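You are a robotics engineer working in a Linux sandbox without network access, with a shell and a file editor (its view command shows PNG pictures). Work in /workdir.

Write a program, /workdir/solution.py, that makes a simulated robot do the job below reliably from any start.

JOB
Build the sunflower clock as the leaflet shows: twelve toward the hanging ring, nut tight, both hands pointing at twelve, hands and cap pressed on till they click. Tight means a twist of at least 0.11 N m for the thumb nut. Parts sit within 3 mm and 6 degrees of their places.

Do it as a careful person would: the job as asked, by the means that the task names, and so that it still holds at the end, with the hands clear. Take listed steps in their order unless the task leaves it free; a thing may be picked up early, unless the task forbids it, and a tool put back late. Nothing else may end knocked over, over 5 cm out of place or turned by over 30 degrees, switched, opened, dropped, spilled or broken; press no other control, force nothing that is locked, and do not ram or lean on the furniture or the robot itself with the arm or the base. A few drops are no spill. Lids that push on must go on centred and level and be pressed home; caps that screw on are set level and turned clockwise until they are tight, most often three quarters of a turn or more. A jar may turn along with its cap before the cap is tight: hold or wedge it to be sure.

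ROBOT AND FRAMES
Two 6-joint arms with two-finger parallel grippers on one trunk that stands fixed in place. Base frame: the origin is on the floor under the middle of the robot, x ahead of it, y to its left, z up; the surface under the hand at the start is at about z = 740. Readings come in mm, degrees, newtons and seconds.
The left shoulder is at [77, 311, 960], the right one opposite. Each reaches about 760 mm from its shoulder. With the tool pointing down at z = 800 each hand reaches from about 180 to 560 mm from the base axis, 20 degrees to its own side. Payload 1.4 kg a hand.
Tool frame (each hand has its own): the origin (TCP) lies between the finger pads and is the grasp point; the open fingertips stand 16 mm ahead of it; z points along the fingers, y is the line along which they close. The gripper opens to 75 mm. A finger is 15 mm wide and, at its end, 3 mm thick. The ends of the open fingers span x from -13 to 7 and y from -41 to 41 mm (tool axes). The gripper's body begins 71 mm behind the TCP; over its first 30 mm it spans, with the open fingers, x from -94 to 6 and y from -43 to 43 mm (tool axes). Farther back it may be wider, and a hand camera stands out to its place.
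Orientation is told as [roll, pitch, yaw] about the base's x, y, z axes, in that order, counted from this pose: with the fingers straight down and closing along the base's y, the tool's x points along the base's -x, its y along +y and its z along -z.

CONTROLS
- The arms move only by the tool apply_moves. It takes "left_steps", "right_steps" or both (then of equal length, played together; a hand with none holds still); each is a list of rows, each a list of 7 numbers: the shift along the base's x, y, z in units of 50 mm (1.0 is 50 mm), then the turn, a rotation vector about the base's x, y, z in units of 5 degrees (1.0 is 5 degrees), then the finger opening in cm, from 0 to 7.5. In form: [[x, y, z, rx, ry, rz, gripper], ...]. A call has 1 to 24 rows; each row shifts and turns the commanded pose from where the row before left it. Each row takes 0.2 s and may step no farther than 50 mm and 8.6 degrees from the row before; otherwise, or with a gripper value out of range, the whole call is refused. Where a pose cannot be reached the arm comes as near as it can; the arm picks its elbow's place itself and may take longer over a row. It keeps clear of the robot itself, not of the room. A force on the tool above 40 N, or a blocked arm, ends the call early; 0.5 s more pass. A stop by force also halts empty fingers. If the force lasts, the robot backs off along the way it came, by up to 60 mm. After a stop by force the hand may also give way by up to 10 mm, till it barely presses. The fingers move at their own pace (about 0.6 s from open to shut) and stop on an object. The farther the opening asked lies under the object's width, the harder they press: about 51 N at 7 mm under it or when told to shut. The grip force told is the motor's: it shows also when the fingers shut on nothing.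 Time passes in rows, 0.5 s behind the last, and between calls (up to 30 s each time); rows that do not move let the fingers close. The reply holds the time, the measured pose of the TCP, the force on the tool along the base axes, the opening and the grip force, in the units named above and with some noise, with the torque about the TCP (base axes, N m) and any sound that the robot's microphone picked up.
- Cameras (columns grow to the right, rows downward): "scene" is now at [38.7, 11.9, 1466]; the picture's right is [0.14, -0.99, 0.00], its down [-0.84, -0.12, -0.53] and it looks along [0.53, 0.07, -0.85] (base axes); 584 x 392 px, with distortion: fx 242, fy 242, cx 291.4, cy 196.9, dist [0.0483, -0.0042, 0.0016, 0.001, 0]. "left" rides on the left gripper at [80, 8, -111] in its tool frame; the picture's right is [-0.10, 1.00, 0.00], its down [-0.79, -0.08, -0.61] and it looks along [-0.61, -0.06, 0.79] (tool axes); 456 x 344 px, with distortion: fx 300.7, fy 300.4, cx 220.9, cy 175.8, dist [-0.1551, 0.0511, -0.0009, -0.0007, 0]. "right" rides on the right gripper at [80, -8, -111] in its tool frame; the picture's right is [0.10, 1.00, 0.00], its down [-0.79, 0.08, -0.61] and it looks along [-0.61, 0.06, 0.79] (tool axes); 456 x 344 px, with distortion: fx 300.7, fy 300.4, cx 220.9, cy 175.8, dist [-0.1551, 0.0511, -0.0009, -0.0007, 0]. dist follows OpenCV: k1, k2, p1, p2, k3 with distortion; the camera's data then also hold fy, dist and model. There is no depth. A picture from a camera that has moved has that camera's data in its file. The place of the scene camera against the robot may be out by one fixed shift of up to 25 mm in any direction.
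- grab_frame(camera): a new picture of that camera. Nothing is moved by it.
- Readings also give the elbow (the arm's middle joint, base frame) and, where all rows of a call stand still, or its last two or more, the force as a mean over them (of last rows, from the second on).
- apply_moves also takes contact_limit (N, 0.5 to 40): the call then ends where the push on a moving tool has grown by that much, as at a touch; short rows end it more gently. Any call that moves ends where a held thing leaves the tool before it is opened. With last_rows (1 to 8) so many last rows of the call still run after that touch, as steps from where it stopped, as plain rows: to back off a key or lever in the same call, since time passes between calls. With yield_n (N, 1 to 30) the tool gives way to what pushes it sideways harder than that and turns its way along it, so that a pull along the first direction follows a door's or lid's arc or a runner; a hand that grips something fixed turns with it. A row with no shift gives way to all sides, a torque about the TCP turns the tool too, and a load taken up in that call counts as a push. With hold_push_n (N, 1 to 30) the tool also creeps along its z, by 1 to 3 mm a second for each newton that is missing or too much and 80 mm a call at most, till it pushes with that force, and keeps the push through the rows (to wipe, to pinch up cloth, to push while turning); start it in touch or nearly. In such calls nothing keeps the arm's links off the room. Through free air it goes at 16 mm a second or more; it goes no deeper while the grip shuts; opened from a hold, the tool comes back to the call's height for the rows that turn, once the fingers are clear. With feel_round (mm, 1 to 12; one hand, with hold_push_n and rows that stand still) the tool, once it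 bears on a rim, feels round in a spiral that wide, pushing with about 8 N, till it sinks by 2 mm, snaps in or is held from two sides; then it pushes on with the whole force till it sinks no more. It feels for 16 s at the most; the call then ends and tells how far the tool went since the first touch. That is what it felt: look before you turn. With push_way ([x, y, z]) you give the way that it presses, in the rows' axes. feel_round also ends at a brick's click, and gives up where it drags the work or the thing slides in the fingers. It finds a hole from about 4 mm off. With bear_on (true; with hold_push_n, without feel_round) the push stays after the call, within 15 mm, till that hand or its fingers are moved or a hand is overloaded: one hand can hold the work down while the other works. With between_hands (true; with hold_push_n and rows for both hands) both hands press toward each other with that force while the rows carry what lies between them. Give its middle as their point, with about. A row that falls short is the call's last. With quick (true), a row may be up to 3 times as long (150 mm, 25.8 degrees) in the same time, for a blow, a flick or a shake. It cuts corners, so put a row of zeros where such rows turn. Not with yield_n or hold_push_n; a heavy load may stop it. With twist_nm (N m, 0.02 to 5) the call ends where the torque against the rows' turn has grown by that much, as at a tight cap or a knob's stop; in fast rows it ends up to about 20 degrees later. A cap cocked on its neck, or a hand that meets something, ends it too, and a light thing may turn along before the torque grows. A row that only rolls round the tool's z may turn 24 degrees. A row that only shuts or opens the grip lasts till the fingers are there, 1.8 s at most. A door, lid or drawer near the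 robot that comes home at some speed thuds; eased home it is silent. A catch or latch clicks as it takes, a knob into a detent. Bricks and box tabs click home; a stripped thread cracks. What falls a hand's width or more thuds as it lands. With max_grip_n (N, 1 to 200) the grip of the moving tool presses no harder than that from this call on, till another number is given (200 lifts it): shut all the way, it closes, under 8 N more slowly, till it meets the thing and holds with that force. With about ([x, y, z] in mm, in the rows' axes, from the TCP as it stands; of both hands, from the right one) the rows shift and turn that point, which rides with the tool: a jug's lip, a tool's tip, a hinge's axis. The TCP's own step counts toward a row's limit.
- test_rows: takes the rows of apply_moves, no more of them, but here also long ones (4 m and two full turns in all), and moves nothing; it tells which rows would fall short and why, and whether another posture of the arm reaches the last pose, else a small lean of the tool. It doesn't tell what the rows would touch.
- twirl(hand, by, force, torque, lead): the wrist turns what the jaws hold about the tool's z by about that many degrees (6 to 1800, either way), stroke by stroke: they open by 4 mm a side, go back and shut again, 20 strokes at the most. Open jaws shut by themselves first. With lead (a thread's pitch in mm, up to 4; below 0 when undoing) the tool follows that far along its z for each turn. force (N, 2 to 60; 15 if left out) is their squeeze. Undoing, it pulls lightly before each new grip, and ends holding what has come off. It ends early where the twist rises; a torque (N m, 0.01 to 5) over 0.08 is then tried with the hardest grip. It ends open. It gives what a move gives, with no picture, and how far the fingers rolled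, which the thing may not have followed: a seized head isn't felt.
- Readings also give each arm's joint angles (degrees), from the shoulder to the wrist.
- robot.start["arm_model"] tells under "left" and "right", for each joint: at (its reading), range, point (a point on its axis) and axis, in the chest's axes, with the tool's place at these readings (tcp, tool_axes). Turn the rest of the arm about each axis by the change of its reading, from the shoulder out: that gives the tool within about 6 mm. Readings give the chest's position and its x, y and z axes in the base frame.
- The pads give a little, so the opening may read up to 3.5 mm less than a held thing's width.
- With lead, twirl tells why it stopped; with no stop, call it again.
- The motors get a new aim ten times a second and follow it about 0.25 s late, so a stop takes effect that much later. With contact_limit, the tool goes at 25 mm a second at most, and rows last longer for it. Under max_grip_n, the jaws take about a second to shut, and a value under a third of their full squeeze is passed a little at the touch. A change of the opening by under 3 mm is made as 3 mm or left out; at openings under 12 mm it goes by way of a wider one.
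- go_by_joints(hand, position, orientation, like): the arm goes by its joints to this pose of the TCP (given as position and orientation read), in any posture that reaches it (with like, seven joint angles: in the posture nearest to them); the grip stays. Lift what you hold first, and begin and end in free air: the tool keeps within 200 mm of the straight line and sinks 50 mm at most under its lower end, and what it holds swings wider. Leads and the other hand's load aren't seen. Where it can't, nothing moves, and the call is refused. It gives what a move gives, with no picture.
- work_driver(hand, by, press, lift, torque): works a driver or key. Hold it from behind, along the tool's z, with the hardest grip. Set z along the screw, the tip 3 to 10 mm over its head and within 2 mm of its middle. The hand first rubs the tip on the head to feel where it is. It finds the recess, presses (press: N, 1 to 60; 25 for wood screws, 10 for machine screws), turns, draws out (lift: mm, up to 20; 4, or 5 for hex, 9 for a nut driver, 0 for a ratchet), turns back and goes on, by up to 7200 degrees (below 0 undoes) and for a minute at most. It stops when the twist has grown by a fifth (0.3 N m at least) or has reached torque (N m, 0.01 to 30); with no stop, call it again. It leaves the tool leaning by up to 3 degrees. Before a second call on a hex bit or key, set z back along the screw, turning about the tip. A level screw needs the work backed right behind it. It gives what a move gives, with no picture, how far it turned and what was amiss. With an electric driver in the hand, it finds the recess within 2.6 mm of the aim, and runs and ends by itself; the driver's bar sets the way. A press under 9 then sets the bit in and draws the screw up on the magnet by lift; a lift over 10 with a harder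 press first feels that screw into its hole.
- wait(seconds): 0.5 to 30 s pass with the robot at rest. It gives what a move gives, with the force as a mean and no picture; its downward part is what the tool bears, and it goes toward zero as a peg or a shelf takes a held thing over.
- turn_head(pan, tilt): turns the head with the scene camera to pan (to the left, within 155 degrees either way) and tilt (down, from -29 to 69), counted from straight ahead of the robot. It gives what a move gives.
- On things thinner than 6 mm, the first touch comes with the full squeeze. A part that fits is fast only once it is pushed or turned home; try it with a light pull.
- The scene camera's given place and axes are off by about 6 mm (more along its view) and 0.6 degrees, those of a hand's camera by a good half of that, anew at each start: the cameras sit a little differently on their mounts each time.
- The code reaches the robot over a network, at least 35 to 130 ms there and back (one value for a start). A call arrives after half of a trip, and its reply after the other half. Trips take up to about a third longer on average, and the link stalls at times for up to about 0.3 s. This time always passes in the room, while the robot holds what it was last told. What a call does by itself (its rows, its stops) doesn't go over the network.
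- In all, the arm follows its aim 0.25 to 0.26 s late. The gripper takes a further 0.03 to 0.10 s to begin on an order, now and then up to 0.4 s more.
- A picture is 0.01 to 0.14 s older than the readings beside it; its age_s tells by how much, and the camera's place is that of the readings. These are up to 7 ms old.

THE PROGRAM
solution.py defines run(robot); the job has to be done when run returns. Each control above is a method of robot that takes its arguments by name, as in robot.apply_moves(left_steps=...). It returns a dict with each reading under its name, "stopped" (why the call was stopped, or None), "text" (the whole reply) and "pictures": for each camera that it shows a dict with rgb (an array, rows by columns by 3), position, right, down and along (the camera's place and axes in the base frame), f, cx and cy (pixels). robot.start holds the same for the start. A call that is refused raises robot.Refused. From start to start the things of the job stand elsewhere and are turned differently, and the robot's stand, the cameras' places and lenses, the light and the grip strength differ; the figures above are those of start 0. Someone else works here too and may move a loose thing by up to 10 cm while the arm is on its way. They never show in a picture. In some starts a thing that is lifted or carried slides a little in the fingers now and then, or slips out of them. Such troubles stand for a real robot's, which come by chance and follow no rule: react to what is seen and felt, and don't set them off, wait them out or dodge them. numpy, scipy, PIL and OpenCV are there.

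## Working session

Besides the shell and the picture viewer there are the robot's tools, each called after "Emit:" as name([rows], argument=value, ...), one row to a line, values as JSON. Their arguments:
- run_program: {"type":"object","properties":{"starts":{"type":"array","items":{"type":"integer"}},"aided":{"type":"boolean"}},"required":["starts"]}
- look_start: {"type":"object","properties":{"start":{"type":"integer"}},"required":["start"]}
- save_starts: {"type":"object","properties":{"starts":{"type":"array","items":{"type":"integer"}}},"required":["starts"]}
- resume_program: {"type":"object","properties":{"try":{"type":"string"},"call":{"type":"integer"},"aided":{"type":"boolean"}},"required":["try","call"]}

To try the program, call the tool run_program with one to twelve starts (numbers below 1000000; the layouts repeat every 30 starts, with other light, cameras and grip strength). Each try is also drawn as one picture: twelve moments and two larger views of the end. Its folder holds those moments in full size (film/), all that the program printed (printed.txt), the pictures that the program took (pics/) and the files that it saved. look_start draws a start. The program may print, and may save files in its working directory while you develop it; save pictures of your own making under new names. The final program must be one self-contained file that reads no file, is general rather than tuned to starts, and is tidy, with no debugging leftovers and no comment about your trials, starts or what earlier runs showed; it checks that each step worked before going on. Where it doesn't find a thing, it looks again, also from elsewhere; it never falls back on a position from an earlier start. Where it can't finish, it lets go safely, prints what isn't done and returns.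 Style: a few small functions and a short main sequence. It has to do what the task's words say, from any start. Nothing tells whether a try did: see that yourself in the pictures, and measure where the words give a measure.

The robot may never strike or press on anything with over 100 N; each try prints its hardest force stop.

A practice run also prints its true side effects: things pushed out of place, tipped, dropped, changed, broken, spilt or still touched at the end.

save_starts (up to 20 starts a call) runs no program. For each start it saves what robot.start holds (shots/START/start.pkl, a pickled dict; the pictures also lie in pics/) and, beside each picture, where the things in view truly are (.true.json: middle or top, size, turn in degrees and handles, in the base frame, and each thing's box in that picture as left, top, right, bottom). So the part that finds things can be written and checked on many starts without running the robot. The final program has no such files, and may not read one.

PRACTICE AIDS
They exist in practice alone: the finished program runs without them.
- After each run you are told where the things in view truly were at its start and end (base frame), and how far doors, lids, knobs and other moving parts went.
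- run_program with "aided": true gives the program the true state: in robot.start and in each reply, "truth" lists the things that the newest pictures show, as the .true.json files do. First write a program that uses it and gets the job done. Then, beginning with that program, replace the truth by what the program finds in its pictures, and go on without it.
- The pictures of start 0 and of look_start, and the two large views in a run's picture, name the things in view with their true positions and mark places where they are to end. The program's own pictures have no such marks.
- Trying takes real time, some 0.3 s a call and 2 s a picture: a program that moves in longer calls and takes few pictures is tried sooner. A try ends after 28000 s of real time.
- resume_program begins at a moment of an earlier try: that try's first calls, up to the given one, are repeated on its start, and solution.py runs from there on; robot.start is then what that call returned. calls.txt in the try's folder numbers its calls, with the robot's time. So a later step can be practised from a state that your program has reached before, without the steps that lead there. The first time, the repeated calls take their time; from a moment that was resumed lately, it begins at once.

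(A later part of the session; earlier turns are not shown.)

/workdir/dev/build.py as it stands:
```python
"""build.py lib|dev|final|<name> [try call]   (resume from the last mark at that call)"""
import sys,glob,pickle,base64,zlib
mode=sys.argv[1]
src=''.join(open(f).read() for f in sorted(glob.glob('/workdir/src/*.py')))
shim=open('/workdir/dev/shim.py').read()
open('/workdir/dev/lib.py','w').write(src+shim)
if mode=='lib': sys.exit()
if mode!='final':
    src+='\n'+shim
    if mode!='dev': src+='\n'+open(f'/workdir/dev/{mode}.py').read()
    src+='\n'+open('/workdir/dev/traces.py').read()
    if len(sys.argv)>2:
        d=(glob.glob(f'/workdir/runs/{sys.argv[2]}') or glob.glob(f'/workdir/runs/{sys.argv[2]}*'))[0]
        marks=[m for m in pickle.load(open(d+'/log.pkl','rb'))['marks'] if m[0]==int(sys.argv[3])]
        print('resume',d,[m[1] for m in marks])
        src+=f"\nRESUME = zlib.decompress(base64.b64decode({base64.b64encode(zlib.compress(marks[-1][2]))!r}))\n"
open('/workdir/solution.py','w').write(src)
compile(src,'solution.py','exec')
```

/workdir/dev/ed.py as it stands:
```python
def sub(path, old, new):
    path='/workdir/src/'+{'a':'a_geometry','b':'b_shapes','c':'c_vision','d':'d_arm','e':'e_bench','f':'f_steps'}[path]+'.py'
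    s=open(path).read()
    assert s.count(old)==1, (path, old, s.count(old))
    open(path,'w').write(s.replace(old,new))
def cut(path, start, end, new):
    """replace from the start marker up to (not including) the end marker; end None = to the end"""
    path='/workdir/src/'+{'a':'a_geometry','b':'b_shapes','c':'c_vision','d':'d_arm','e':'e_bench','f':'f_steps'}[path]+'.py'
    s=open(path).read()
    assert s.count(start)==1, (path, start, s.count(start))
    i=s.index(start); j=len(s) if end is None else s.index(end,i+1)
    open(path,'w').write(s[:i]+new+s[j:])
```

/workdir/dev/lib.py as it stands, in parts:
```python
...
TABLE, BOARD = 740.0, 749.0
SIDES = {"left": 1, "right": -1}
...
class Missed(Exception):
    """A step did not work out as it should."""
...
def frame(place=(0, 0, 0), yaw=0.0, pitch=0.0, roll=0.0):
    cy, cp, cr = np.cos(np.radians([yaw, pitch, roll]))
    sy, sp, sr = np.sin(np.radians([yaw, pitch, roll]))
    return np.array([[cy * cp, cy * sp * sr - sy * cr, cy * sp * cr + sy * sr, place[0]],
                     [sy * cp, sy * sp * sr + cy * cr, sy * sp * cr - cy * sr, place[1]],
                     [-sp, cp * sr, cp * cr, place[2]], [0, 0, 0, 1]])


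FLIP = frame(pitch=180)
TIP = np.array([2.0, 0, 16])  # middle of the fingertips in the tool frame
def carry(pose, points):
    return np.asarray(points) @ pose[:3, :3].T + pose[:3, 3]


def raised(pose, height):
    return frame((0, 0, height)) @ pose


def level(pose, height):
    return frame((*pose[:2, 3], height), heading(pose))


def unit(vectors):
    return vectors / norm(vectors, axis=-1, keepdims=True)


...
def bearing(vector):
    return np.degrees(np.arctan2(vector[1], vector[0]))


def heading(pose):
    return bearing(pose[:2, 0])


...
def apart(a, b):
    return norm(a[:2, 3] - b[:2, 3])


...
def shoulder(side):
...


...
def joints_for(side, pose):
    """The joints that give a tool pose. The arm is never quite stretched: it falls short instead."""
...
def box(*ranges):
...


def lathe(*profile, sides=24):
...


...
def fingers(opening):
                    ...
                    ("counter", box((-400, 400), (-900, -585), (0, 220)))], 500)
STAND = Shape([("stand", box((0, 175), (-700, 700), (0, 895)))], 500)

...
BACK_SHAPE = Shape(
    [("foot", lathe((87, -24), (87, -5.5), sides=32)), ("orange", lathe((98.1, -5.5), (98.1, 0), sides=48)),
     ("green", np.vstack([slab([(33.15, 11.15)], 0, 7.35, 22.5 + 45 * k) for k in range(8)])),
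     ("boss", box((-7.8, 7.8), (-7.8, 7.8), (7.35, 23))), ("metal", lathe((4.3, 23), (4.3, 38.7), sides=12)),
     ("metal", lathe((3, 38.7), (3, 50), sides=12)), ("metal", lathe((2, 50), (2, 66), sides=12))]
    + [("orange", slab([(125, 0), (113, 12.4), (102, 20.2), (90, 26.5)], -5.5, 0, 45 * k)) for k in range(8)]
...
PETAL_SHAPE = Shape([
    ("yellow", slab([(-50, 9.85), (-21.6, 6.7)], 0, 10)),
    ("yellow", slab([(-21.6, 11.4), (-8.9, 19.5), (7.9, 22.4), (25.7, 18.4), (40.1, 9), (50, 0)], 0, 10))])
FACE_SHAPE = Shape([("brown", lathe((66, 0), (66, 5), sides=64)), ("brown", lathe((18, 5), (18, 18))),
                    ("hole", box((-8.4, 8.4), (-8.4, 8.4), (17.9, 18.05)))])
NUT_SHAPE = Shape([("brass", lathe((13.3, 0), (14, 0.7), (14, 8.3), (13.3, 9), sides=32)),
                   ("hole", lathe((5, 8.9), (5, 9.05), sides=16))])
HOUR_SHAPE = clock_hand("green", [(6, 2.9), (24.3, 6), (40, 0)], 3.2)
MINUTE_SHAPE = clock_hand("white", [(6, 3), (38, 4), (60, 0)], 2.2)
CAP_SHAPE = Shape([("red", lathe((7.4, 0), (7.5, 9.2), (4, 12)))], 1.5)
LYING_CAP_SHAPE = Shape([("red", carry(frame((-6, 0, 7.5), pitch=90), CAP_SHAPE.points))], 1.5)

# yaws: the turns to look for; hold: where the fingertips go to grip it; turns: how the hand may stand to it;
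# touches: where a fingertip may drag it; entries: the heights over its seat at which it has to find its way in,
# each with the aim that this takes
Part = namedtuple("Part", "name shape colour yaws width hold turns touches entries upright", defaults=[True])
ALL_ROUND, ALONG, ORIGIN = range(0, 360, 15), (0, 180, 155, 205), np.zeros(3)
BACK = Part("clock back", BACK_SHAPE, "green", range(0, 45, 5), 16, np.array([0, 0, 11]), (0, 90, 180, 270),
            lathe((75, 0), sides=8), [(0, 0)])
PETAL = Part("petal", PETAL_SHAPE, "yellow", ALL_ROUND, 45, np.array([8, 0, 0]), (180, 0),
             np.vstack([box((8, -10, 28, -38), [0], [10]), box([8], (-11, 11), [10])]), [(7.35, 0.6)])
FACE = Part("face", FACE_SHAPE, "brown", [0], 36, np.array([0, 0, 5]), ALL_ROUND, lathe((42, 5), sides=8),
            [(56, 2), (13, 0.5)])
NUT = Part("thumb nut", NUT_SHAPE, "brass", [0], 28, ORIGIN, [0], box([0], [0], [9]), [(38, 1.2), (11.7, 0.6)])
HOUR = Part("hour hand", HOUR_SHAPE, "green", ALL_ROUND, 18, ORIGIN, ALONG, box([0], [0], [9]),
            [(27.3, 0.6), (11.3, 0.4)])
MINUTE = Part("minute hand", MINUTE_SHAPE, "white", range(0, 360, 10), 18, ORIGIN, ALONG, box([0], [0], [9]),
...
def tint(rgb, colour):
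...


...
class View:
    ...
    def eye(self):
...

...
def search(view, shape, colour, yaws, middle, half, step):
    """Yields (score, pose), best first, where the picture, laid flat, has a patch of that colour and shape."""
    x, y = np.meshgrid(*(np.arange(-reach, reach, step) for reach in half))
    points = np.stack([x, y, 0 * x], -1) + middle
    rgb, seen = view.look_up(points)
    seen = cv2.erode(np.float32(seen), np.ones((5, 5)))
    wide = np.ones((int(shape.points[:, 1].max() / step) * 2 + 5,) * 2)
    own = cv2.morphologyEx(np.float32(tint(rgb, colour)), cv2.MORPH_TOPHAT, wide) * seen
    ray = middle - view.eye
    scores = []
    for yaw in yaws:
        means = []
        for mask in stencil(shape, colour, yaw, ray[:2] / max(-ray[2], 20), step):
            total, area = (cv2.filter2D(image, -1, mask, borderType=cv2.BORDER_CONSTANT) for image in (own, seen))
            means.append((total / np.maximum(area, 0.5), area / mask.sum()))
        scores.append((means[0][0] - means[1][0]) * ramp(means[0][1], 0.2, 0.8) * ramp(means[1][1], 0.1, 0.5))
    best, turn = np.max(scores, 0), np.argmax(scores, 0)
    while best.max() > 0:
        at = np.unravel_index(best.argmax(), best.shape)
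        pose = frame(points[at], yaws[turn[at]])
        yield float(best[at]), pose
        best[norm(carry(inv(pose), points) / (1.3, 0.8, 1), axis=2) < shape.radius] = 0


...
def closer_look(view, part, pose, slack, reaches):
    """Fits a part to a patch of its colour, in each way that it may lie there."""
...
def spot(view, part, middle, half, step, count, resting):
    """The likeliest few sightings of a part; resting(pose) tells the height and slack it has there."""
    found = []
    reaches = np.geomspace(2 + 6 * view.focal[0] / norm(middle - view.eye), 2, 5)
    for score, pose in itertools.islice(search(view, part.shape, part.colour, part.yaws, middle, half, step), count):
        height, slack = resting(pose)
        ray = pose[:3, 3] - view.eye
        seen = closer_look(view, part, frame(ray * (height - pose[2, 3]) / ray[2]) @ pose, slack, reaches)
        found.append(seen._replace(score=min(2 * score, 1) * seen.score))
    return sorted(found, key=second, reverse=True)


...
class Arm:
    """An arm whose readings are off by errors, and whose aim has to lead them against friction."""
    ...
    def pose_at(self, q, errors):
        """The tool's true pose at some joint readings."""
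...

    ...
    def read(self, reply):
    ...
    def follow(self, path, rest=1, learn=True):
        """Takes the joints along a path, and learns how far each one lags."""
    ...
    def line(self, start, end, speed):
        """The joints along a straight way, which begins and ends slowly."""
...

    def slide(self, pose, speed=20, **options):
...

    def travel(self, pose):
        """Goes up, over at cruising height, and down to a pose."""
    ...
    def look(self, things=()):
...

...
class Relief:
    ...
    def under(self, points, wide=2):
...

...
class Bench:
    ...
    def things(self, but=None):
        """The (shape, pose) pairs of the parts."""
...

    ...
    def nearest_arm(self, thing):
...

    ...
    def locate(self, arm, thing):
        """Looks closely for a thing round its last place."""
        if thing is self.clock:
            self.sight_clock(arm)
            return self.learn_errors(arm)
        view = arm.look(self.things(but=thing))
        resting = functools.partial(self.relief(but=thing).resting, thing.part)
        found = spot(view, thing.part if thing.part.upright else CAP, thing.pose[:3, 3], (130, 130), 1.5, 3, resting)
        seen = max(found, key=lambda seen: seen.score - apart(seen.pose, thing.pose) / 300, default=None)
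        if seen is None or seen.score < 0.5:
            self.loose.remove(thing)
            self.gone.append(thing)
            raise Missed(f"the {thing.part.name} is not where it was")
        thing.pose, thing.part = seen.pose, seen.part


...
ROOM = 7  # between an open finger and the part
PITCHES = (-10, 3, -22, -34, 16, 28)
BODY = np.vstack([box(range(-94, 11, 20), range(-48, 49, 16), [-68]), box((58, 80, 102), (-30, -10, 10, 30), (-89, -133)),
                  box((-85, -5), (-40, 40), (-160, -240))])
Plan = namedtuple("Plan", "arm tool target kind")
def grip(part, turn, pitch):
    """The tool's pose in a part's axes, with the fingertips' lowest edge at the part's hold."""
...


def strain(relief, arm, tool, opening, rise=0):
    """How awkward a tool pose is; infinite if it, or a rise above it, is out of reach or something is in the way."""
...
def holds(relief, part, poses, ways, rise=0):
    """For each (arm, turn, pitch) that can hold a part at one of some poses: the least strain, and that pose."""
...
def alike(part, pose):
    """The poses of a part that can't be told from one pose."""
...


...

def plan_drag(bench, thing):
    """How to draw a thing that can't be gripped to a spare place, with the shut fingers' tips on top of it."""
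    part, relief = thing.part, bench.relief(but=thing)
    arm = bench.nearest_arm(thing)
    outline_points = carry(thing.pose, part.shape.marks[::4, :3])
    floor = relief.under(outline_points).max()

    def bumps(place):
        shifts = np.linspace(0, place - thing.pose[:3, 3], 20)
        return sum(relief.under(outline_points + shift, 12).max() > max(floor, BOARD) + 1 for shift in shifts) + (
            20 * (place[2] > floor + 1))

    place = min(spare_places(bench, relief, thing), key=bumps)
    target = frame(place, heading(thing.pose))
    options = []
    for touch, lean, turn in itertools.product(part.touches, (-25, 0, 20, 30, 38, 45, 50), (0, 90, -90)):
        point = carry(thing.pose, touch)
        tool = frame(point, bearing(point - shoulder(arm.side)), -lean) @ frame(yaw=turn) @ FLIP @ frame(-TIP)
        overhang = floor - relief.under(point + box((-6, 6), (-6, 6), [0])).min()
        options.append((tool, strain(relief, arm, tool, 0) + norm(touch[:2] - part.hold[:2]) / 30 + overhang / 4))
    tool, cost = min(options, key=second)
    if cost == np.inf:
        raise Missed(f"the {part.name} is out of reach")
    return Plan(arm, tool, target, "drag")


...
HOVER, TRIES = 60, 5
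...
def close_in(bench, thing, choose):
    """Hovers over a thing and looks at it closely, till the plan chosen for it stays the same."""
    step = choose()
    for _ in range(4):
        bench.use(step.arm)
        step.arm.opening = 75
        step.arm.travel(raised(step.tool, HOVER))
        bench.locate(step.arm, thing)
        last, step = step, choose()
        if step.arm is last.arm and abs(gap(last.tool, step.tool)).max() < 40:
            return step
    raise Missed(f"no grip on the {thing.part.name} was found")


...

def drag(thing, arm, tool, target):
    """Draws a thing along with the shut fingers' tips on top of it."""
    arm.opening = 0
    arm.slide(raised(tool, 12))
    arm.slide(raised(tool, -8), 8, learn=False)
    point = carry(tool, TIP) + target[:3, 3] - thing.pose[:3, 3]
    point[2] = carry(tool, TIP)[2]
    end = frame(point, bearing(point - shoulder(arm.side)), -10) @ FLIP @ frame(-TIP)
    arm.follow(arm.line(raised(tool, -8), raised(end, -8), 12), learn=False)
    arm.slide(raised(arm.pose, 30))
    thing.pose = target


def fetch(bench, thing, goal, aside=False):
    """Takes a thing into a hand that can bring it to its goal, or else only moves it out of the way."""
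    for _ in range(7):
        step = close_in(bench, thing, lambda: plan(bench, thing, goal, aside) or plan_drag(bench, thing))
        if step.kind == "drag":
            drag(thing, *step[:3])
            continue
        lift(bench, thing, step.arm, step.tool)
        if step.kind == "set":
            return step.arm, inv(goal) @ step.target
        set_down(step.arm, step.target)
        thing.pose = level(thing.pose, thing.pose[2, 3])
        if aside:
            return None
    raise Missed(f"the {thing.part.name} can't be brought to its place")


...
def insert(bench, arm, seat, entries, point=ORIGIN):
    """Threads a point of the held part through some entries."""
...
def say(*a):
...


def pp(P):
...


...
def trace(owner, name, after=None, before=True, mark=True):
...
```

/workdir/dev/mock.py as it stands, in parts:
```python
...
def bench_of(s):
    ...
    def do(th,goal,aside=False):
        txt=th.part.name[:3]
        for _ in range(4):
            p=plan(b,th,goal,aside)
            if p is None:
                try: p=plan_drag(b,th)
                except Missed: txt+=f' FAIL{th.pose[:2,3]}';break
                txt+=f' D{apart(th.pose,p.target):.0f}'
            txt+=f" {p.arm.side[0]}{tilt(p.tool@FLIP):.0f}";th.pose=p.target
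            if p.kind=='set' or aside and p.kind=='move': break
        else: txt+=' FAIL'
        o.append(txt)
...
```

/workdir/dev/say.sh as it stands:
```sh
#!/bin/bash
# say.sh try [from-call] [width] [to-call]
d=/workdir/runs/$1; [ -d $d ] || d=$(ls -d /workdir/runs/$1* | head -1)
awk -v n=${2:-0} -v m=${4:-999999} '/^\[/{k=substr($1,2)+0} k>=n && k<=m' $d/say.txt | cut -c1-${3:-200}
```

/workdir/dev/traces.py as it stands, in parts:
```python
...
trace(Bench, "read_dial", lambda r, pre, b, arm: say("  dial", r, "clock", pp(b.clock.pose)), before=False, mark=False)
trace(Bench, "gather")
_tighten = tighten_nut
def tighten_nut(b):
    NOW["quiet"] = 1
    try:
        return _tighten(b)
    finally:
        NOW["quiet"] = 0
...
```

View /workdir/runs/032_start3/film.png

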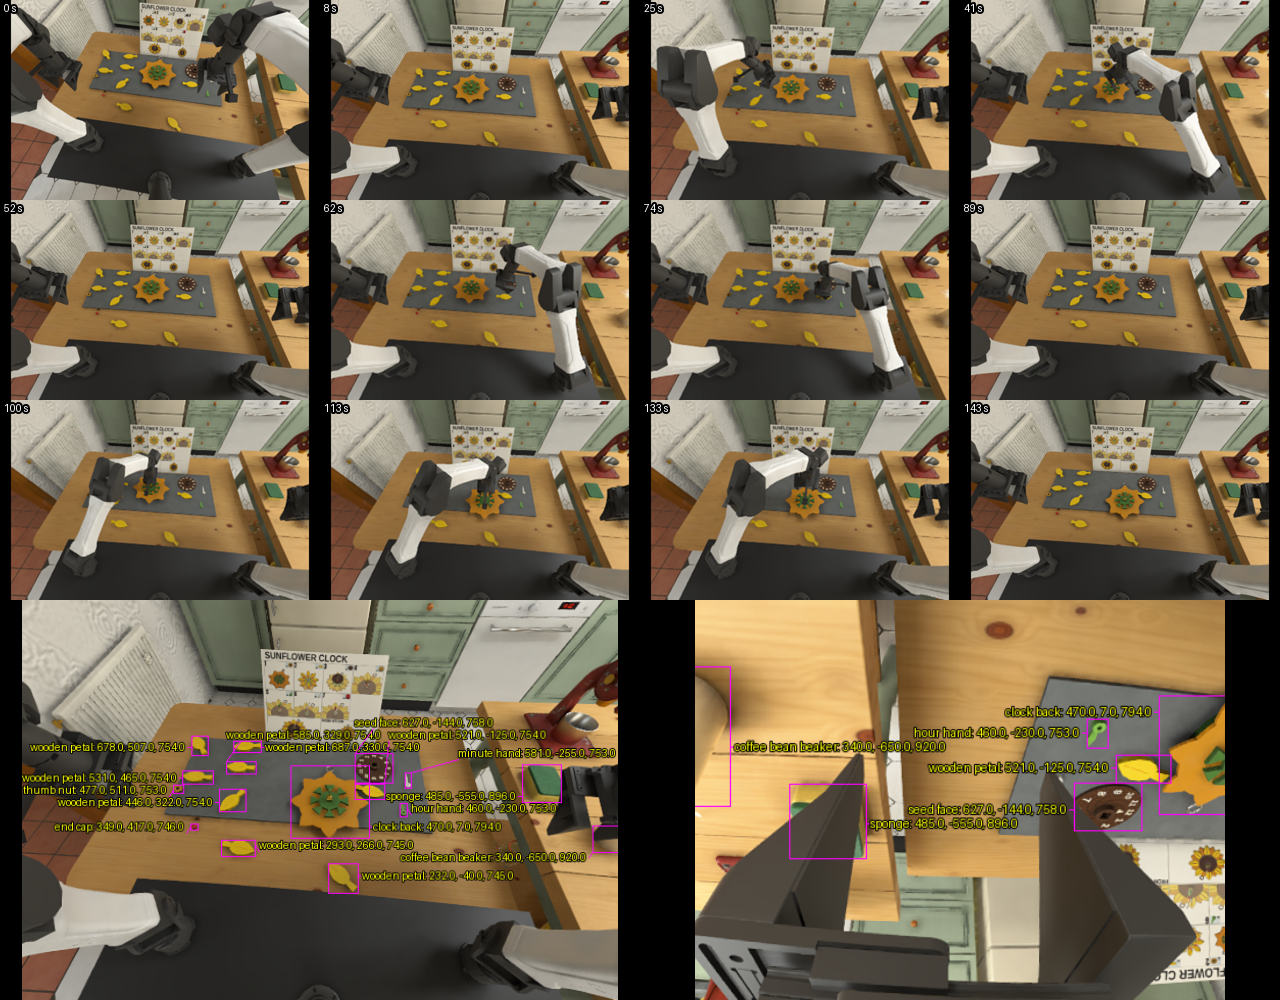

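```bash
cd /workdir/dev; python3 - <<'E'
from ed import *
sub('c','''    own = cv2.morphologyEx(np.float32(tint(rgb, colour)), cv2.MORPH_TOPHAT, wide) * seen
''','''    own = cv2.morphologyEx(np.float32(tint(rgb, colour) * seen), cv2.MORPH_TOPHAT, wide)
''')
sub('c','''    reaches = np.geomspace(2 + 6 * view.focal[0] / norm(middle - view.eye), 2, 5)
''','''    reaches = np.geomspace(2 + max(6, part.shape.radius / 7) * view.focal[0] / norm(middle - view.eye), 2, 5)
''')
cut('b','# yaws: the turns to look for',None,'''# yaws: the turns to look for; hold: where the fingertips go to grip it; turns: how the hand may stand to it;
# entries: the heights over its seat at which it has to find its way in, each with the aim that this takes
Part = namedtuple("Part", "name shape colour yaws width hold turns entries upright", defaults=[True])
ALL_ROUND, ALONG, ORIGIN = range(0, 360, 15), (0, 180, 155, 205), np.zeros(3)
BACK = Part("clock back", BACK_SHAPE, "green", range(0, 45, 5), 16, np.array([0, 0, 11]), (0, 90, 180, 270), [(0, 0)])
PETAL = Part("petal", PETAL_SHAPE, "yellow", ALL_ROUND, 45, np.array([8, 0, 0]), (180, 0), [(7.35, 0.6)])
FACE = Part("face", FACE_SHAPE, "brown", [0], 36, np.array([0, 0, 5]), ALL_ROUND, [(56, 2), (13, 0.5)])
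NUT = Part("thumb nut", NUT_SHAPE, "brass", [0], 28, ORIGIN, [0], [(38, 1.2), (11.7, 0.6)])
HOUR = Part("hour hand", HOUR_SHAPE, "green", ALL_ROUND, 18, ORIGIN, ALONG, [(27.3, 0.6), (11.3, 0.4)])
MINUTE = Part("minute hand", MINUTE_SHAPE, "white", range(0, 360, 10), 18, ORIGIN, ALONG, [(16, 0.4)])
CAP = Part("cap", CAP_SHAPE, "red", [0], 15, ORIGIN, [0], [(7, 0.4)])
CAP_ON_SIDE = CAP._replace(shape=LYING_CAP_SHAPE, turns=(0, 180), upright=False)
CAP_ON_TOP = CAP._replace(turns=ALL_ROUND, upright=False)
''')
sub('b','box((0, 175), (-700, 700), (0, 895))','box((0, 172), (-700, 700), (0, 895))')
sub('e','PITCHES = (-10, 3, -22, -34, 16, 28)','PITCHES = (-10, 3, -22, -33, -40, 16, 28, 37)')
cut('e','def plan_drag(bench, thing):',None,'''def lanes(bench, thing):
    """The best few ways to shove a thing: a frame on the ground with x along the way, how far, and what it gains."""
    part, relief = thing.part, bench.relief(but=thing)
    rim = carry(thing.pose, part.shape.marks[::3, :3])
    floor = BOARD if relief.under(rim).max() > TABLE else TABLE
    ways = list(itertools.product(bench.arms, part.turns[:2], (-10, -30, 20)))

    def awkward(shift):
        pose = frame(shift) @ thing.pose
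        far = min(norm((pose[:3, 3] - shoulder(side))[:2]) for side in SIDES) - 470
        edge = relief.under(pose[:3, 3] + lathe((25, 0), sides=8)).min() < floor
        return (max(far, 290 - pose[0, 3], 0) + 25 * (not holds(relief, part, alike(part, pose), ways)) + 60 * edge
                + 20 * (relief.under(rim + shift, 12).max() > floor))

    found = []
    for yaw in range(0, 360, 20):
        lane, cost = frame((*thing.pose[:2, 3], floor), yaw), 0
        costs = []
        for length in range(20, 180, 20):
            cost += 1 + 4 * max(relief.under(rim + length * lane[:3, 0]).max() - floor, 0)
            costs.append((length, cost + awkward(length * lane[:3, 0]) + 100 * (length < 40)))
        found.append((lane, *min(costs, key=second)))
    return sorted(found, key=itemgetter(2))[:5]


def plan_drag(bench, thing):
    """How to shove a thing that can't be gripped to a better place, with the shut fingers' tips behind it."""
    arm, relief, around = bench.nearest_arm(thing), bench.relief(), bench.relief(but=thing)

    def poke(relief, point, turn):
        tools = [frame(point, bearing(point - shoulder(arm.side)), pitch) @ frame(yaw=turn) @ FLIP @ frame(-TIP)
                 for pitch in (37, 25, 0, -15, -25, -33, -40, -46, -51, -55)]
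        return min(((tool, strain(relief, arm, tool, 0)) for tool in tools), key=second)

    best, least = None, np.inf
    for lane, length, cost in lanes(bench, thing):
        rim = carry(inv(lane) @ thing.pose, thing.part.shape.marks[:, :3])
        for aside, room, turn in itertools.product((0, 12, -12, 24, -24, 36, -36), (20, 12, 6), (0, 90, -90)):
            behind, own = rim[abs(rim[:, 1] - aside) < 4, 0], cost / 15 + abs(aside) / 10 - room / 8
            if len(behind) and own < least:
                start, first = poke(relief, carry(lane, (behind.min() - room, aside, 0)), turn)
                if own + first < least:
                    end, then = poke(around, carry(lane, (behind.min() + length, aside, 0)), turn)
                    if own + first + then / 4 < least:
                        best, least = Plan(arm, start, end, "drag"), own + first + then / 4
    if best is None:
        raise Missed(f"the {thing.part.name} is out of reach")
    return best
''')
cut('f','def drag(thing, arm, tool, target):','def fetch(','''def drag(thing, arm, start, end):
    """Shoves a thing along with the shut fingers, whose tips bear lightly on the ground."""
    arm.opening = 0
    arm.slide(raised(start, 25))
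    arm.slide(raised(start, -6), 8, learn=False)
    arm.follow(arm.line(raised(start, -6), raised(end, -6), 10), learn=False)
    arm.slide(raised(arm.pose, 30))
    thing.pose = frame(0.7 * (end - start)[:3, 3] * (1, 1, 0)) @ level(thing.pose, carry(end, TIP)[2])


''')
E
cat > push_sim.py <<'E'
import numpy as np
def shove(part, pose, a, b, mu=0.5):
    """quasi-static point pushing from a to b; returns the new pose"""
    from lib import frame, carry, inv, heading, norm, unit
    from scipy.spatial import ConvexHull
    hulls=[ConvexHull(p[:,:2]).equations for _,p in part.shape.solids]
    rho=part.shape.radius*0.5
    P=frame(pose[:3,3],heading(pose)); way=unit((b-a)[:2])
    for s in np.arange(0,norm((b-a)[:2]),0.5):
        p=carry(inv(P),np.r_[a[:2]+s*way,P[2,3]])[:2]
        d,n=min(((( h[:,:2]@p+h[:,2]).max(),h[(h[:,:2]@p+h[:,2]).argmax(),:2]) for h in hulls),key=lambda x:x[0])
        if d>3: continue
        n=-n; v=(P[:2,:2].T@way)*0.5; r=p+3*n; k=np.array([-r[1],r[0]]); M=np.eye(2)+np.outer(k,k)/rho**2
        if v@n<=0: continue
        f=np.linalg.solve(M,v); t=np.array([-n[1],n[0]])
        if abs(f@t)>mu*(f@n):
            f=n+mu*np.sign(f@t)*t; f=f*(v@n)/max((M@f)@n,.05)
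        P=P@frame((*f,0),np.degrees(k@f/rho**2))
    return P
E
python3 - <<'E'
s=open('/workdir/dev/mock.py').read()
s=s.replace("for _ in range(4):\n            p=plan","for _ in range(7):\n            p=plan")
s=s.replace("""                txt+=f' D{apart(th.pose,p.target):.0f}'
""","""                from push_sim import shove
                new=shove(th.part,th.pose,carry(p.tool,TIP),carry(p.target,TIP));new[2,3]=carry(p.target,TIP)[2]
                txt+=f' D{apart(p.tool,p.target):.0f}>{apart(th.pose,new):.0f}';p=p._replace(target=new)
""")
open('/workdir/dev/mock.py','w').write(s)
E
python3 build.py lib; (timeout 560 python3 mock.py 0 1 2 3 4 5 6 7 8 9 10 11 12 13 14 > /tmp/m1.txt 2>&1 &) ; timeout 560 python3 mock.py 15 16 17 18 19 20 21 22 23 24 25 26 27 28 29 > /tmp/m2.txt 2>&1; cat /tmp/m1.txt /tmp/m2.txt
```

```text
0 2 *p r10|clo l22|p r10 r10|p r10|p l10 l10|p l8|p l10|p D178>136 l25 l10|clo l10|p D135>122 l33 l10|p D173>150 l46 l22 l10|fac r33|thu l10|hou r10|min r10|cap l10 110
1 2 *p r10|*p r10|clo l22|p l16 r3|p r10|p l10 l10|p l10|p D99>82 l15 l10|p D118>101 l25 l10|clo l10|p D175>161 l33 l10 l10|p D173>157 l46 l10 l10|fac r33|thu l10|hou r22|min r22|cap l10 110
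2 3 *p l10|clo l22|p r10|p r20 r10|p l11|p l10|p l40 l10|p D178>156 l25 l10 l10|clo l10|p D174>159 l40 l10|p D171>65 l55 l40 l10|fac r40 l10|thu l10|hou r10|min r22|cap l10 109
3 3 *p r10|clo l22|p FAIL[232. -40.]|p r10|p l10|p l10|p l10|p D99>82 l15 l10|clo l10|p D174>162 l40 l10|p D172>23 l51 D173>23 l46 l40 l10|fac r33|thu l10|hou r22|min r22|cap l10 110
4 4 *p r17|*p r10|*fac r33|clo l22|p r10|p r10|p l37 l10|p l10|p D99>82 l15 l10|p l33 l10|clo l10|p D175>161 l33 l10 l10|p D174>50 l55 D173>5 l46 D172>3 l51 D172>160 l51 l22|fac r16|thu l10|hou r22|cap l10 110
5 2 *p r10|*p l10|clo l22|p r10|p r10|p l10 l10|p l10|p D100>83 l15 l10|p l19|clo l10|p D155>141 l33 l10|p D172>101 l51 D158>142 l25 l10 l10|fac r33|thu l10|hou r22|cap l10 110
6 1 clo l33|p r10|p r10|p l12|p l10|p D100>83 l15 l10|p l22|clo l10|p D154>139 l40 l10|p D153>31 l46 l40|fac r33|thu l10|hou r22|min r22|cap l16 110
7 2 *p l17|*p r10|clo l22|p l16 r3|p r10|p l13|p l18|p l10|p D100>83 l15 l10|clo l10|p D154>141 l40 l10|p D151>141 l55 l22|fac r33|thu l10|hou r22|min r22|cap l16 110
8 2 *p r10|*p l10|clo l22|p r10|p r10|p l10|p l10|p D119>102 l15 l10|p l22|clo l10|p D175>0 l33 D173>31 l46 l40 l10|p D173>29 l46 D173>107 l46 l22 l10|fac r33|thu l10|hou r22|cap l10 110
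9 2 *p l16|*p r10|clo l22|p l16 r3|p r10|p l10|p l10|p D99>82 l15 l10|p D178>157 l25 l22 l10|clo l10|p D155>141 l33 l10|p D172>160 l51 l10|fac r33|thu l10|hou r22|min r22|cap l10 110
10 3 *p r10|*fac r33|clo l22|p r10|p r1|p l17|p l17|p D99>82 l15 l10|p l28 l10|clo l10|p D175>161 l33 l10 l10|p D173>161 l46 l10|fac l10|thu l10|hou r22|min r22|cap l10 110
11 2 *p l10|*p r10|clo l22|p r10|p r10|p l10 l10|p l10 l10|p D80>62 l15 l10|p D138>121 l25 l10|clo l10|p D155>142 l33 l10|p D173>158 l46 l10|fac r33|thu l10|hou r22|min r22|cap l10 110
12 3 *p l3|clo l22|p r10|p r10|p l10 l10|p l10|p D100>83 l15 l10|p D94>80 l40 l22 l10|clo l10|p l40 l10|p D174>29 l55 D171>0 l55 D171>0 l55 D171>0 l55 D171>0 l55 D171>0 l55 D171>0 l55 FAIL|fac r33|thu l10|hou r22|cap l10 110
13 2 *p r10|clo l22|p r17|p r10|p l10 l10|p l10 l10|p D99>82 l15 l10|p l22|clo l10|p D173>157 l46 l10|p D173>24 l46 l40 l10|fac r33|thu l10|hou r22|min r22|cap l10 110
14 5 *p l17|*p r10|*fac r33|clo l10|p r10|p l10|p l10|p l3|p l3|clo l10|p D173>159 l46 l10|clo l10|p D172>33 l51 D172>109 l51 l33 l10|p D171>10 l55 D171>0 l55 D171>0 l55 D171>0 l55 D171>0 l55 D171>0 l55 D171>0 l55 FAIL|fac l10|thu l22|hou r10 l10|min r10 l10|cap l10 166
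15 3 *p l15|*fac r22|clo l22|p r10|p r10|p l10|p l10|p l10|p D100>83 l15 l10|clo l10|p D155>141 l33 l10|p D173>158 l46 l22|fac r22|thu l10|hou r22|min r22|cap l10 110
16 7 clo l33|p r9|p r22|p D85>0 l25 D85>0 l25 D85>0 l25 D90>0 l37 D90>0 l37 D90>0 l37 D90>0 l37 FAIL|p l10|p D139>121 l15 l3|p l22|clo l10|p D155>142 l33 l10|p D172>160 l51 l10|fac r22|thu l10|hou r22|cap l10 110
17 2 *p r10|*p r10|clo l22|p r10|p r10|p l10 l10|p l10|p D100>81 l15 l10|p l22 l10|clo l10|p D156>142 l33 l10|p D171>156 l55 l10|fac r33|thu l10|hou r22|cap l37 110
18 2 *p r10|*p r10|clo l22|p r10|p r10|p l9|p l10|p D80>62 l15 l10|p l28 l10|clo l10|p D155>141 l33 l10|p D153>140 l46 l10|fac r33|thu l10|hou r22|cap l10 110
19 3 *p r10|clo l22|p r18 r10|p r10|p l16|p l10|p D99>82 l15 l10|p D176>161 l33 l10|clo l10|p D154>141 l40 l10|p D171>20 l55 D172>32 l51 D172>121 l51 l33 l10|fac r33|thu l10|hou r10|cap l10 109
20 3 *p r10|clo l22|p r16 r10|p r10|p l3|p l10|p D99>82 l15 l10|p D178>125 l25 l10|clo l10|p D174>162 l40 l10|p D171>15 l55 D172>12 l51 D171>23 l55 D171>104 l55 l33 l10|fac r33|thu l10|hou r22|min r22|cap l10 110
21 3 *p r17|*fac r33|clo l22|p r10|p r10 r10|p l16 l10|p l10|p D100>83 l15 l10|p l22 l10|clo l10|p D155>141 l33 l10|p D152>143 l51 l10|fac l10|thu l10|hou r22|min r22|cap l10 110
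22 1 *p r9|clo l22|p r12 r10|p r10|p l3|p l10 l10|p l10|p l10|clo l10|p l40|p D172>159 l51 l10 l10|fac r33|thu l10|hou r10|cap l10 108
23 4 *p r10|*p r10|clo l22|p r10|p r10|p l3|p l10 l10|p D99>82 l15 l10|p D97>83 l25 l10|clo l10|p D173>158 l46 l10 l10|p D172>12 l51 D171>3 l55 D171>3 l55 D171>3 l55 D174>1 l40 D174>0 l40 D173>11 l46 FAIL|fac r33|thu l10|hou r22|min r22|cap l10 21
24 2 *p r8|clo l22|p r10|p r10|p l10|p l10 l10|p D99>82 l15 l10|p D97>83 l25 l10|clo l10|p D173>158 l46 l10 l10|p l40|fac r33|thu l10|hou r22|cap l10 110
25 1 *p r10|clo l22|p r10|p r10|p l16 l10|p l10 l10|p D100>83 l15 l10|p l22|clo l10|p D173>162 l46 l10|p D172>162 l51 l10|fac r33|thu l10|hou r22|cap l10 110
26 1 *p r11|*p r10|clo l22|p r10|p r10|p l3|p l10|p l10|p l22 l10|clo l10|p D135>122 l33 l10|p D172>162 l51 l10|fac r33|thu l10|hou r10|cap l10 109
27 2 *p r10|clo l22|p r10|p r10|p l10 l10|p l10|p D99>82 l15 l10|p D118>101 l25 l10|clo l10|p D175>161 l33 l10 l10|p D173>162 l46 l10|fac r33|thu l10|hou r22|cap l10 110
28 3 *p D80>62 r15 r10|*p r10|clo l10|p r10|p l10 l10|p l3|p l10|p l10|clo l10|p l3|clo l10|p D137>122 l25 l10|p D174>162 l40 l10|fac r22 l10|thu l10|hou r10 r10|min r10 r10|cap l10 164
29 5 *p r10|*fac r22|clo l22|p r10|p r10|p l28 l10|p l10|p l10 l10|p D155>139 l33 l10|clo l10|p D155>141 l33 l10|p D171>6 l55 D171>0 l55 D171>0 l55 D171>0 l55 D171>0 l55 D171>0 l55 D171>0 l55 FAIL|fac l10|thu l10|hou r10 r22|min r10 r22|cap l10 -159
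```

```bash
cd /workdir/dev; cat > e13.py <<'E'
def main(b):
    for at in ((585, 330), (660, 330), (679, 492)):
        th = min(b.loose, key=lambda t: norm(t.pose[:2, 3] - at))
        step = close_in(b, th, lambda: plan_drag(b, th))
        drag(th, *step[:3])
        step.arm.opening = 75
        step.arm.slide(raised(step.arm.pose, 30))
        b.locate(step.arm, th)
E
cat >> traces.py <<'E'
E
python3 - <<'E'
s=open('/workdir/dev/traces.py').read()
s=s.replace('''trace(Bench, "gather")''','''trace(Bench, "gather")
_follow = Arm.follow
def follow_(arm, path, rest=1, learn=True):
    _follow(arm, path, rest, learn)
    if arm.opening == 0 and not arm.held:
        say("   poke tip", carry(arm.pose, TIP), "aimed", carry(arm.pose_at(path[-1], arm.errors), TIP), "F", arm.force)
Arm.follow = follow_''')
open('/workdir/dev/traces.py','w').write(s)
E
python3 build.py e13 032_start1 215
```

```text
resume /workdir/runs/032_start1 ['drag']
```

Emit:
resume_program(try="032_start1", call=215, aided=true)

```text
start 1: the program ran to its end; ended at 294 s after 13 calls; force stops 0; side effects: none; picture: runs/034_start1/film.png
truly, at the start (base frame, mm): clock back middle [567.0, 105.0, 794.0], turned -90.0 degrees; wooden petal middle [346.0, 299.0, 750.0], turned -13.0 degrees; wooden petal middle [477.0, 394.0, 754.0], turned 88.0 degrees; wooden petal middle [585.0, 329.0, 754.0], turned 90.0 degrees; wooden petal middle [660.0, 329.0, 754.0], turned 90.0 degrees; wooden petal middle [285.0, 14.0, 745.0], turned 73.0 degrees; wooden petal middle [510.0, -119.0, 754.0], turned -90.0 degrees; wooden petal middle [585.0, 454.0, 754.0], turned 90.0 degrees; wooden petal middle [679.0, 492.0, 754.0], turned 7.0 degrees; seed face middle [630.0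, -135.0, 758.0], turned -90.0 degrees; thumb nut middle [512.0, 515.0, 753.0], turned 32.0 degrees; hour hand middle [461.0, -230.0, 753.0], turned -90.0 degrees; minute hand middle [581.0, -255.0, 753.0], turned -90.0 degrees; end cap middle [370.0, 435.0, 747.0], turned -92.0 degrees; coffee bean beaker middle [340.0, -650.0, 920.0], turned 90.0 degrees; sponge middle [485.0, -555.0, 896.0]
truly, at the end (base frame, mm): clock back middle [474.0, 15.0, 794.0], turned -86.0 degrees; wooden petal middle [426.0, 89.0, 778.0], turned 116.0 degrees; wooden petal middle [477.0, 394.0, 754.0], turned 88.0 degrees; wooden petal middle [526.0, 297.0, 754.0], turned 82.0 degrees; wooden petal middle [660.0, 329.0, 754.0], turned 90.0 degrees; wooden petal middle [489.0, 95.0, 778.0], turned 72.0 degrees; wooden petal middle [500.0, -61.0, 778.0], turned -64.0 degrees; wooden petal middle [585.0, 454.0, 754.0], turned 90.0 degrees; wooden petal middle [679.0, 492.0, 754.0], turned 7.0 degrees; seed face middle [630.0, -135.0, 758.0], turned -90.0 degrees; hour hand middle [461.0, -230.0, 753.0], turned -90.0 degrees; minute hand middle [581.0, -255.0, 753.0], turned -90.0 degrees; end cap middle [370.0, 435.0, 747.0], turned -92.0 degrees; coffee bean beaker middle [340.0, -650.0, 920.0], turned 90.0 degrees; sponge middle [485.0, -555.0, 896.0]; sunflower clock leaflet middle [827.0, 105.0, 873.0], turned -90.0 degrees
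Traceback (most recent call last):
  File "solution.py", line 1691, in run
    main(restore(RESUME, robot) if RESUME else Bench(robot))
    ~~~~^^^^^^^^^^^^^^^^^^^^^^^^^^^^^^^^^^^^^^^^^^^^^^^^^^^^
  File "solution.py", line 1634, in main
    step = close_in(b, th, lambda: plan_drag(b, th))
  File "solution.py", line 1576, in g
    r = f(*a, **k)
  File "solution.py", line 1113, in close_in
    bench.locate(step.arm, thing)
    ~~~~~~~~~~~~^^^^^^^^^^^^^^^^^
  File "solution.py", line 1576, in g
    r = f(*a, **k)
  File "solution.py", line 946, in locate
    raise Missed(f"the {thing.part.name} is not where it was")
<run_path>.Missed: the petal is not where it was

calls 228 sim 294.3 real 35 cpu 3
```

```bash
cd /workdir/dev; ./say.sh 034_start1 0 220
```

```text
[218 274s]   located petal[587.8 330.4 748.4  89.9] tilt 0.31 true [585.0, 329.0, 754.0] 90.0 tilt 0
[218 274s]   -> drag L tool[620.9 359.  764.5 -83.8] lean 15 to[544.1 295.2 764.5  89.7]
[218 274s] drag petal[587.8 330.4 748.4  89.9] L [620.9 359.  764.5  96.2] [544.1 295.2 764.5  89.7]
[219 276s]    poke tip [628.  360.8 776.3] aimed [624.8 361.4 774. ] F [1.  1.2 2.8]
[220 279s]    poke tip [626.  360.8 748.5] aimed [624.8 361.4 743. ] F [-2.9  0.3  4.8]
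[222 286s]    poke tip [558.3 302.4 750.9] aimed [548.2 297.2 743. ] F [ 6.4 -0.1 -1.2]
[223 288s]    poke tip [557.3 300.1 778. ] aimed [558.3 302.4 780.9] F [-0.4 -0.1 -4.2]
[225 290s]   located petal[528.8 296.7 750.7  81.8] tilt 0.18 true [526.0, 297.0, 754.0] 82.0 tilt 0
[228 294s]   MISSED in locate the petal is not where it was
[228 294s] Traceback (most recent call last):
  File "solution.py", line 1691, in run
    main(restore(RESUME, robot) if RESUME else Bench(robot))
    ~~~~^^^^^^^^^^^^^^^^^^^^^^^^^^^^^^^^^^^^^^^^^^^^^^^^^^^^
  File "solution.py", line 1634, in main
    step = close_in(b, th, lambda: plan_drag(b, th))
  File "solution.py", line 1576, in g
    r = f(*a, **k)
  File "solution.py", line 1113, in close_in
    bench.locate(step.arm, thing)
    ~~~~~~~~~~~~^^^^^^^^^^^^^^^^^
  File "solution.py", line 1576, in g
    r = f(*a, **k)
  File "solution.py", line 946, in locate
    raise Missed(f"the {thing.part.name} is not where it was")
<run_path>.Missed: the petal is not where it was
```

```bash
cd /workdir/dev; python3 fits.py 034_start1 228 all=1 s=1.2 cols=3
```

```text
6
```

View /tmp/a.png

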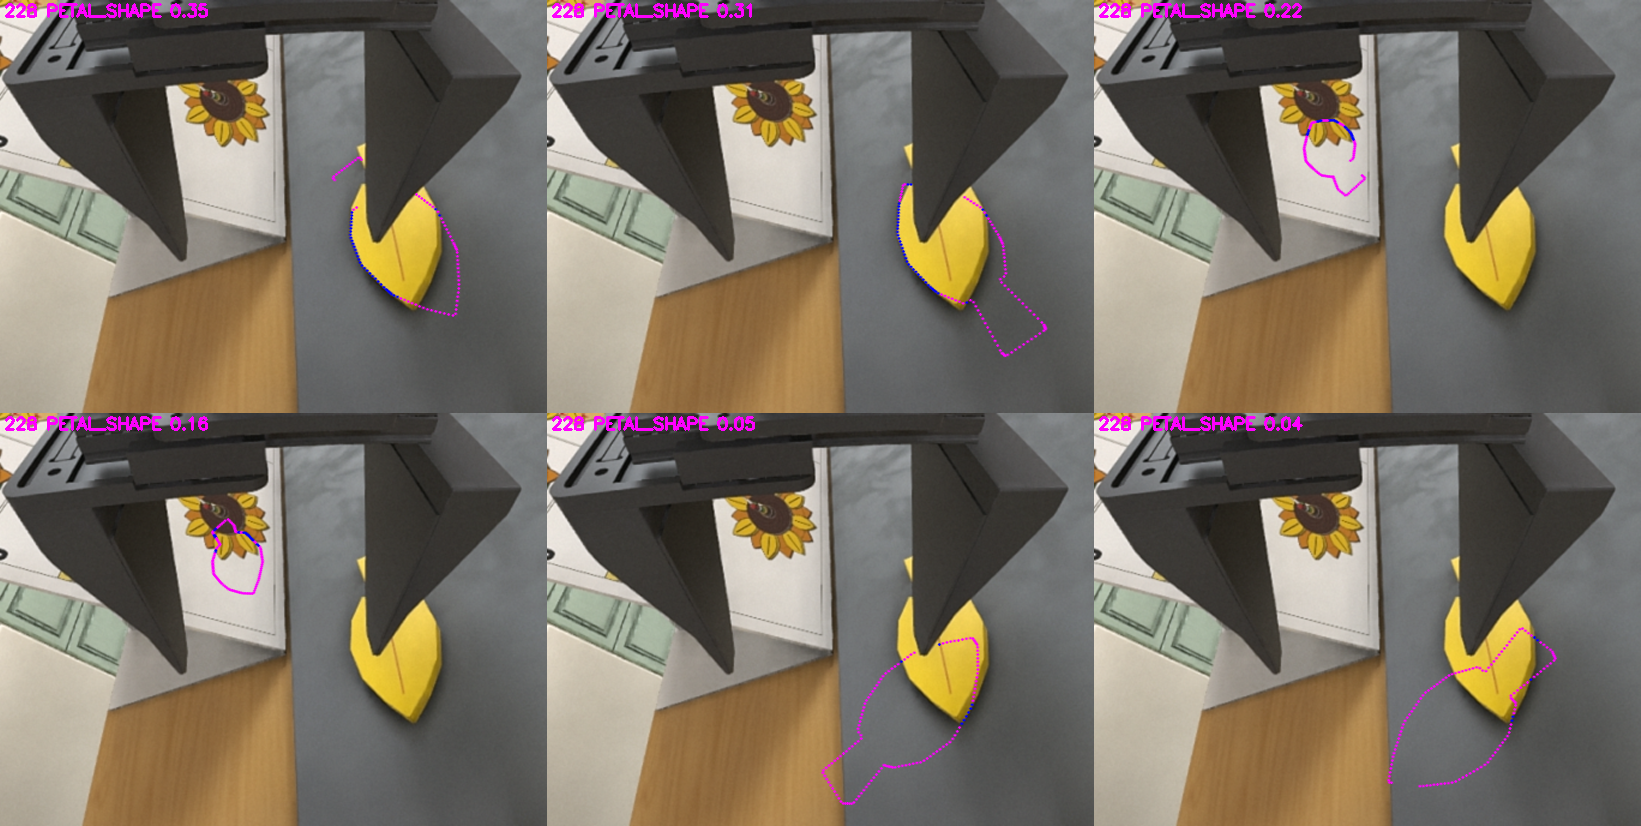

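```bash
cd /workdir/dev; python3 - <<'E'
from ed import *
cut('e','''        view = arm.look(self.things(but=thing))
        resting =''','''        seen = max(found, key''','''        view, part = arm.look(self.things(but=thing)), thing.part if thing.part.upright else CAP
        resting = functools.partial(self.relief(but=thing).resting, part)
        found = spot(view, part, thing.pose[:3, 3], (130, 130), 1.5, 3, resting)
        found.append(closer_look(view, part, thing.pose, resting(thing.pose)[1], (12, 8, 5, 3, 2)))
''')
sub('e','''apart(seen.pose, thing.pose) / 300, default=None)
        if seen is None or seen.score < 0.5:''','''apart(seen.pose, thing.pose) / 300)
        if seen.score < 0.5:''')
sub('f','''        step.arm.travel(raised(step.tool, HOVER))
''','''        step.arm.travel(frame((thing.pose - step.tool)[:3, 3] * (1, 1, 0) + (0, 0, 15)) @ step.tool @ frame((0, 0, -HOVER)))
''')
sub('e','return sorted(found, key=itemgetter(2))[:5]','return sorted(found, key=itemgetter(2))')
sub('e','(0, 12, -12, 24, -24, 36, -36), (20, 12, 6)','(0, 8, -8, 16, -16, 26, -26, 36, -36), (20, 12, 6)')
sub('e','cost / 15 + abs(aside) / 10 - room / 8','cost / 15 + (aside / 9) ** 2 - room / 8')
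sub('f','''    arm.slide(raised(start, -6), 8, learn=False)
    arm.follow(arm.line(raised(start, -6), raised(end, -6), 10), learn=False)''','''    arm.slide(raised(start, -6), 8, learn=False)
    arm.follow(arm.line(raised(start, -12), raised(end, -12), 10), learn=False)''')
E
python3 build.py lib; (timeout 560 python3 mock.py 2 3 4 6 8 12 13 14 > /tmp/m1.txt 2>&1 &) ; timeout 560 python3 mock.py 16 17 19 20 23 28 29 7 > /tmp/m2.txt 2>&1; sleep 5; cat /tmp/m1.txt /tmp/m2.txt | tr '|' '\n' | grep "^[0-9]\|D\|FAIL" | sed 's/^\([0-9]* [0-9]*\) \*\?[a-z]* [lr][0-9]*$/\1/' | tr '\n' '|' | sed 's/|\([0-9]\)/\n\1/g'
```

```text
16 3|p D98>42 l37 l16 l10|p D139>121 l15 l3|p D155>142 l33 l10|p D172>160 l51 l10
17 2|p D100>81 l15 l10|p D156>142 l33 l10|p D171>156 l55 l10
19 3|p D99>82 l15 l10|p D176>161 l33 l10|p D154>141 l40 l10|p D174>158 l55 D156>142 l33 l10 l10
20 3|p D99>82 l15 l10|p D178>125 l25 l10|p D174>162 l40 l10|p D171>31 l55 D171>42 l55 D173>159 l46 l10 l10
23 3|p D99>82 l15 l10|p D97>83 l25 l10|p D173>158 l46 l10 l10|p D163>162 l55 D100>79 l15 l10
28 3 *p D80>62 r15 r10|p D137>122 l25 l10|p D174>162 l40 l10
29 4|p D155>139 l33 l10|p D155>141 l33 l10|p D174>40 l55 D174>158 l55 l22
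7 2|p D100>83 l15 l10|p D154>141 l40 l10|p D151>141 l55 l22|
```

```bash
sleep 20; cat /tmp/m1.txt | tr '|' '\n' | grep "^[0-9]\|D\|FAIL" | sed 's/^\([0-9]* [0-9]*\) \*\?[a-z]* [lr][0-9]*$/\1/' | tr '\n' '|' | sed 's/|\([0-9]\)/\n\1/g'; cd /workdir/dev; python3 - <<'E'
import sys;sys.path.insert(0,'/workdir/dev')
from mock import *
def why(relief, arm, tool, opening):
    q=joints_for(arm.side,tool)
    m=[q[1]+20,q[2]-43,160-q[2],85-abs(q[3]),80-abs(q[4]),112-abs(q[5])]
    tips, body = carry(tool, fingers(opening).marks[::5, :3]), carry(tool, BODY)
    sunk=(relief.under(tips) - tips[:, 2]).max();bd=(relief.under(body, 12) - body[:, 2]).max()
    return ''.join(n for n,v in zip(['J2 ','far ','J3 ','J4 ','J5 ','J6 '],m) if v<0)+('sunk ' if sunk>6 else '')+('body' if bd>-6 else '')
b=bench_of(3);th=min(b.loose,key=lambda t:t.pose[0,3]);print(pp(th.pose));r=b.relief(but=th);part=th.part
for arm in b.arms:
    for turn in part.turns[:2]:
        print('    ',arm.side,turn,[why(r,arm,th.pose@grip(part,turn,p),part.width+14) for p in sorted(PITCHES)])
E
```

```text
2 4|p D178>156 l25 l10 l10|p D174>159 l40 l10|p D172>90 l55 D173>77 l46 l33 l10
3 22|p D60>27 r25 D147>8 r37 D35>14 r0 D40>0 r25 D40>0 r25 D40>0 r25 D40>0 r25 FAIL|p D99>82 l15 l10|p D174>162 l40 l10|p D172>35 l51 l40 l10
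4 4|p D99>82 l15 l10|p D175>161 l33 l10 l10|p D176>109 l55 D174>162 l40 l10
6 2|p D100>83 l15 l10|p D154>139 l40 l10|p D173>150 l51 D117>102 l25 l10
8 2|p D119>102 l15 l10|p D173>57 l46 l40 l10|p D173>155 l46 l22 l10
12 3|p D100>83 l15 l10|p D94>80 l40 l22 l10|p D176>108 l55 D172>41 l55 D172>64 l51 l33
13 2|p D99>82 l15 l10|p D173>157 l46 l10|p D173>157 l46 l22 l10
14 4|p D173>159 l46 l10|p D171>48 l55 D173>108 l46 l33 l10|p D166>78 l55 D173>59 l46 l33|[232. -40. 740.  49.]
     left 180 ['', 'body', 'sunk body', 'sunk body', 'sunk body', 'sunk body', 'sunk body', 'sunk body']
     left 0 ['J6 sunk body', 'J6 sunk body', 'J6 body', 'body', 'body', 'body', '', '']
     right 180 ['J6 ', 'J6 body', 'J6 sunk body', 'J6 sunk body', 'J6 sunk body', 'J6 sunk body', 'J3 J6 sunk body', 'J3 J6 sunk body']
     right 0 ['sunk body', 'sunk body', 'body', 'body', 'body', 'body', '', 'J4 ']
```

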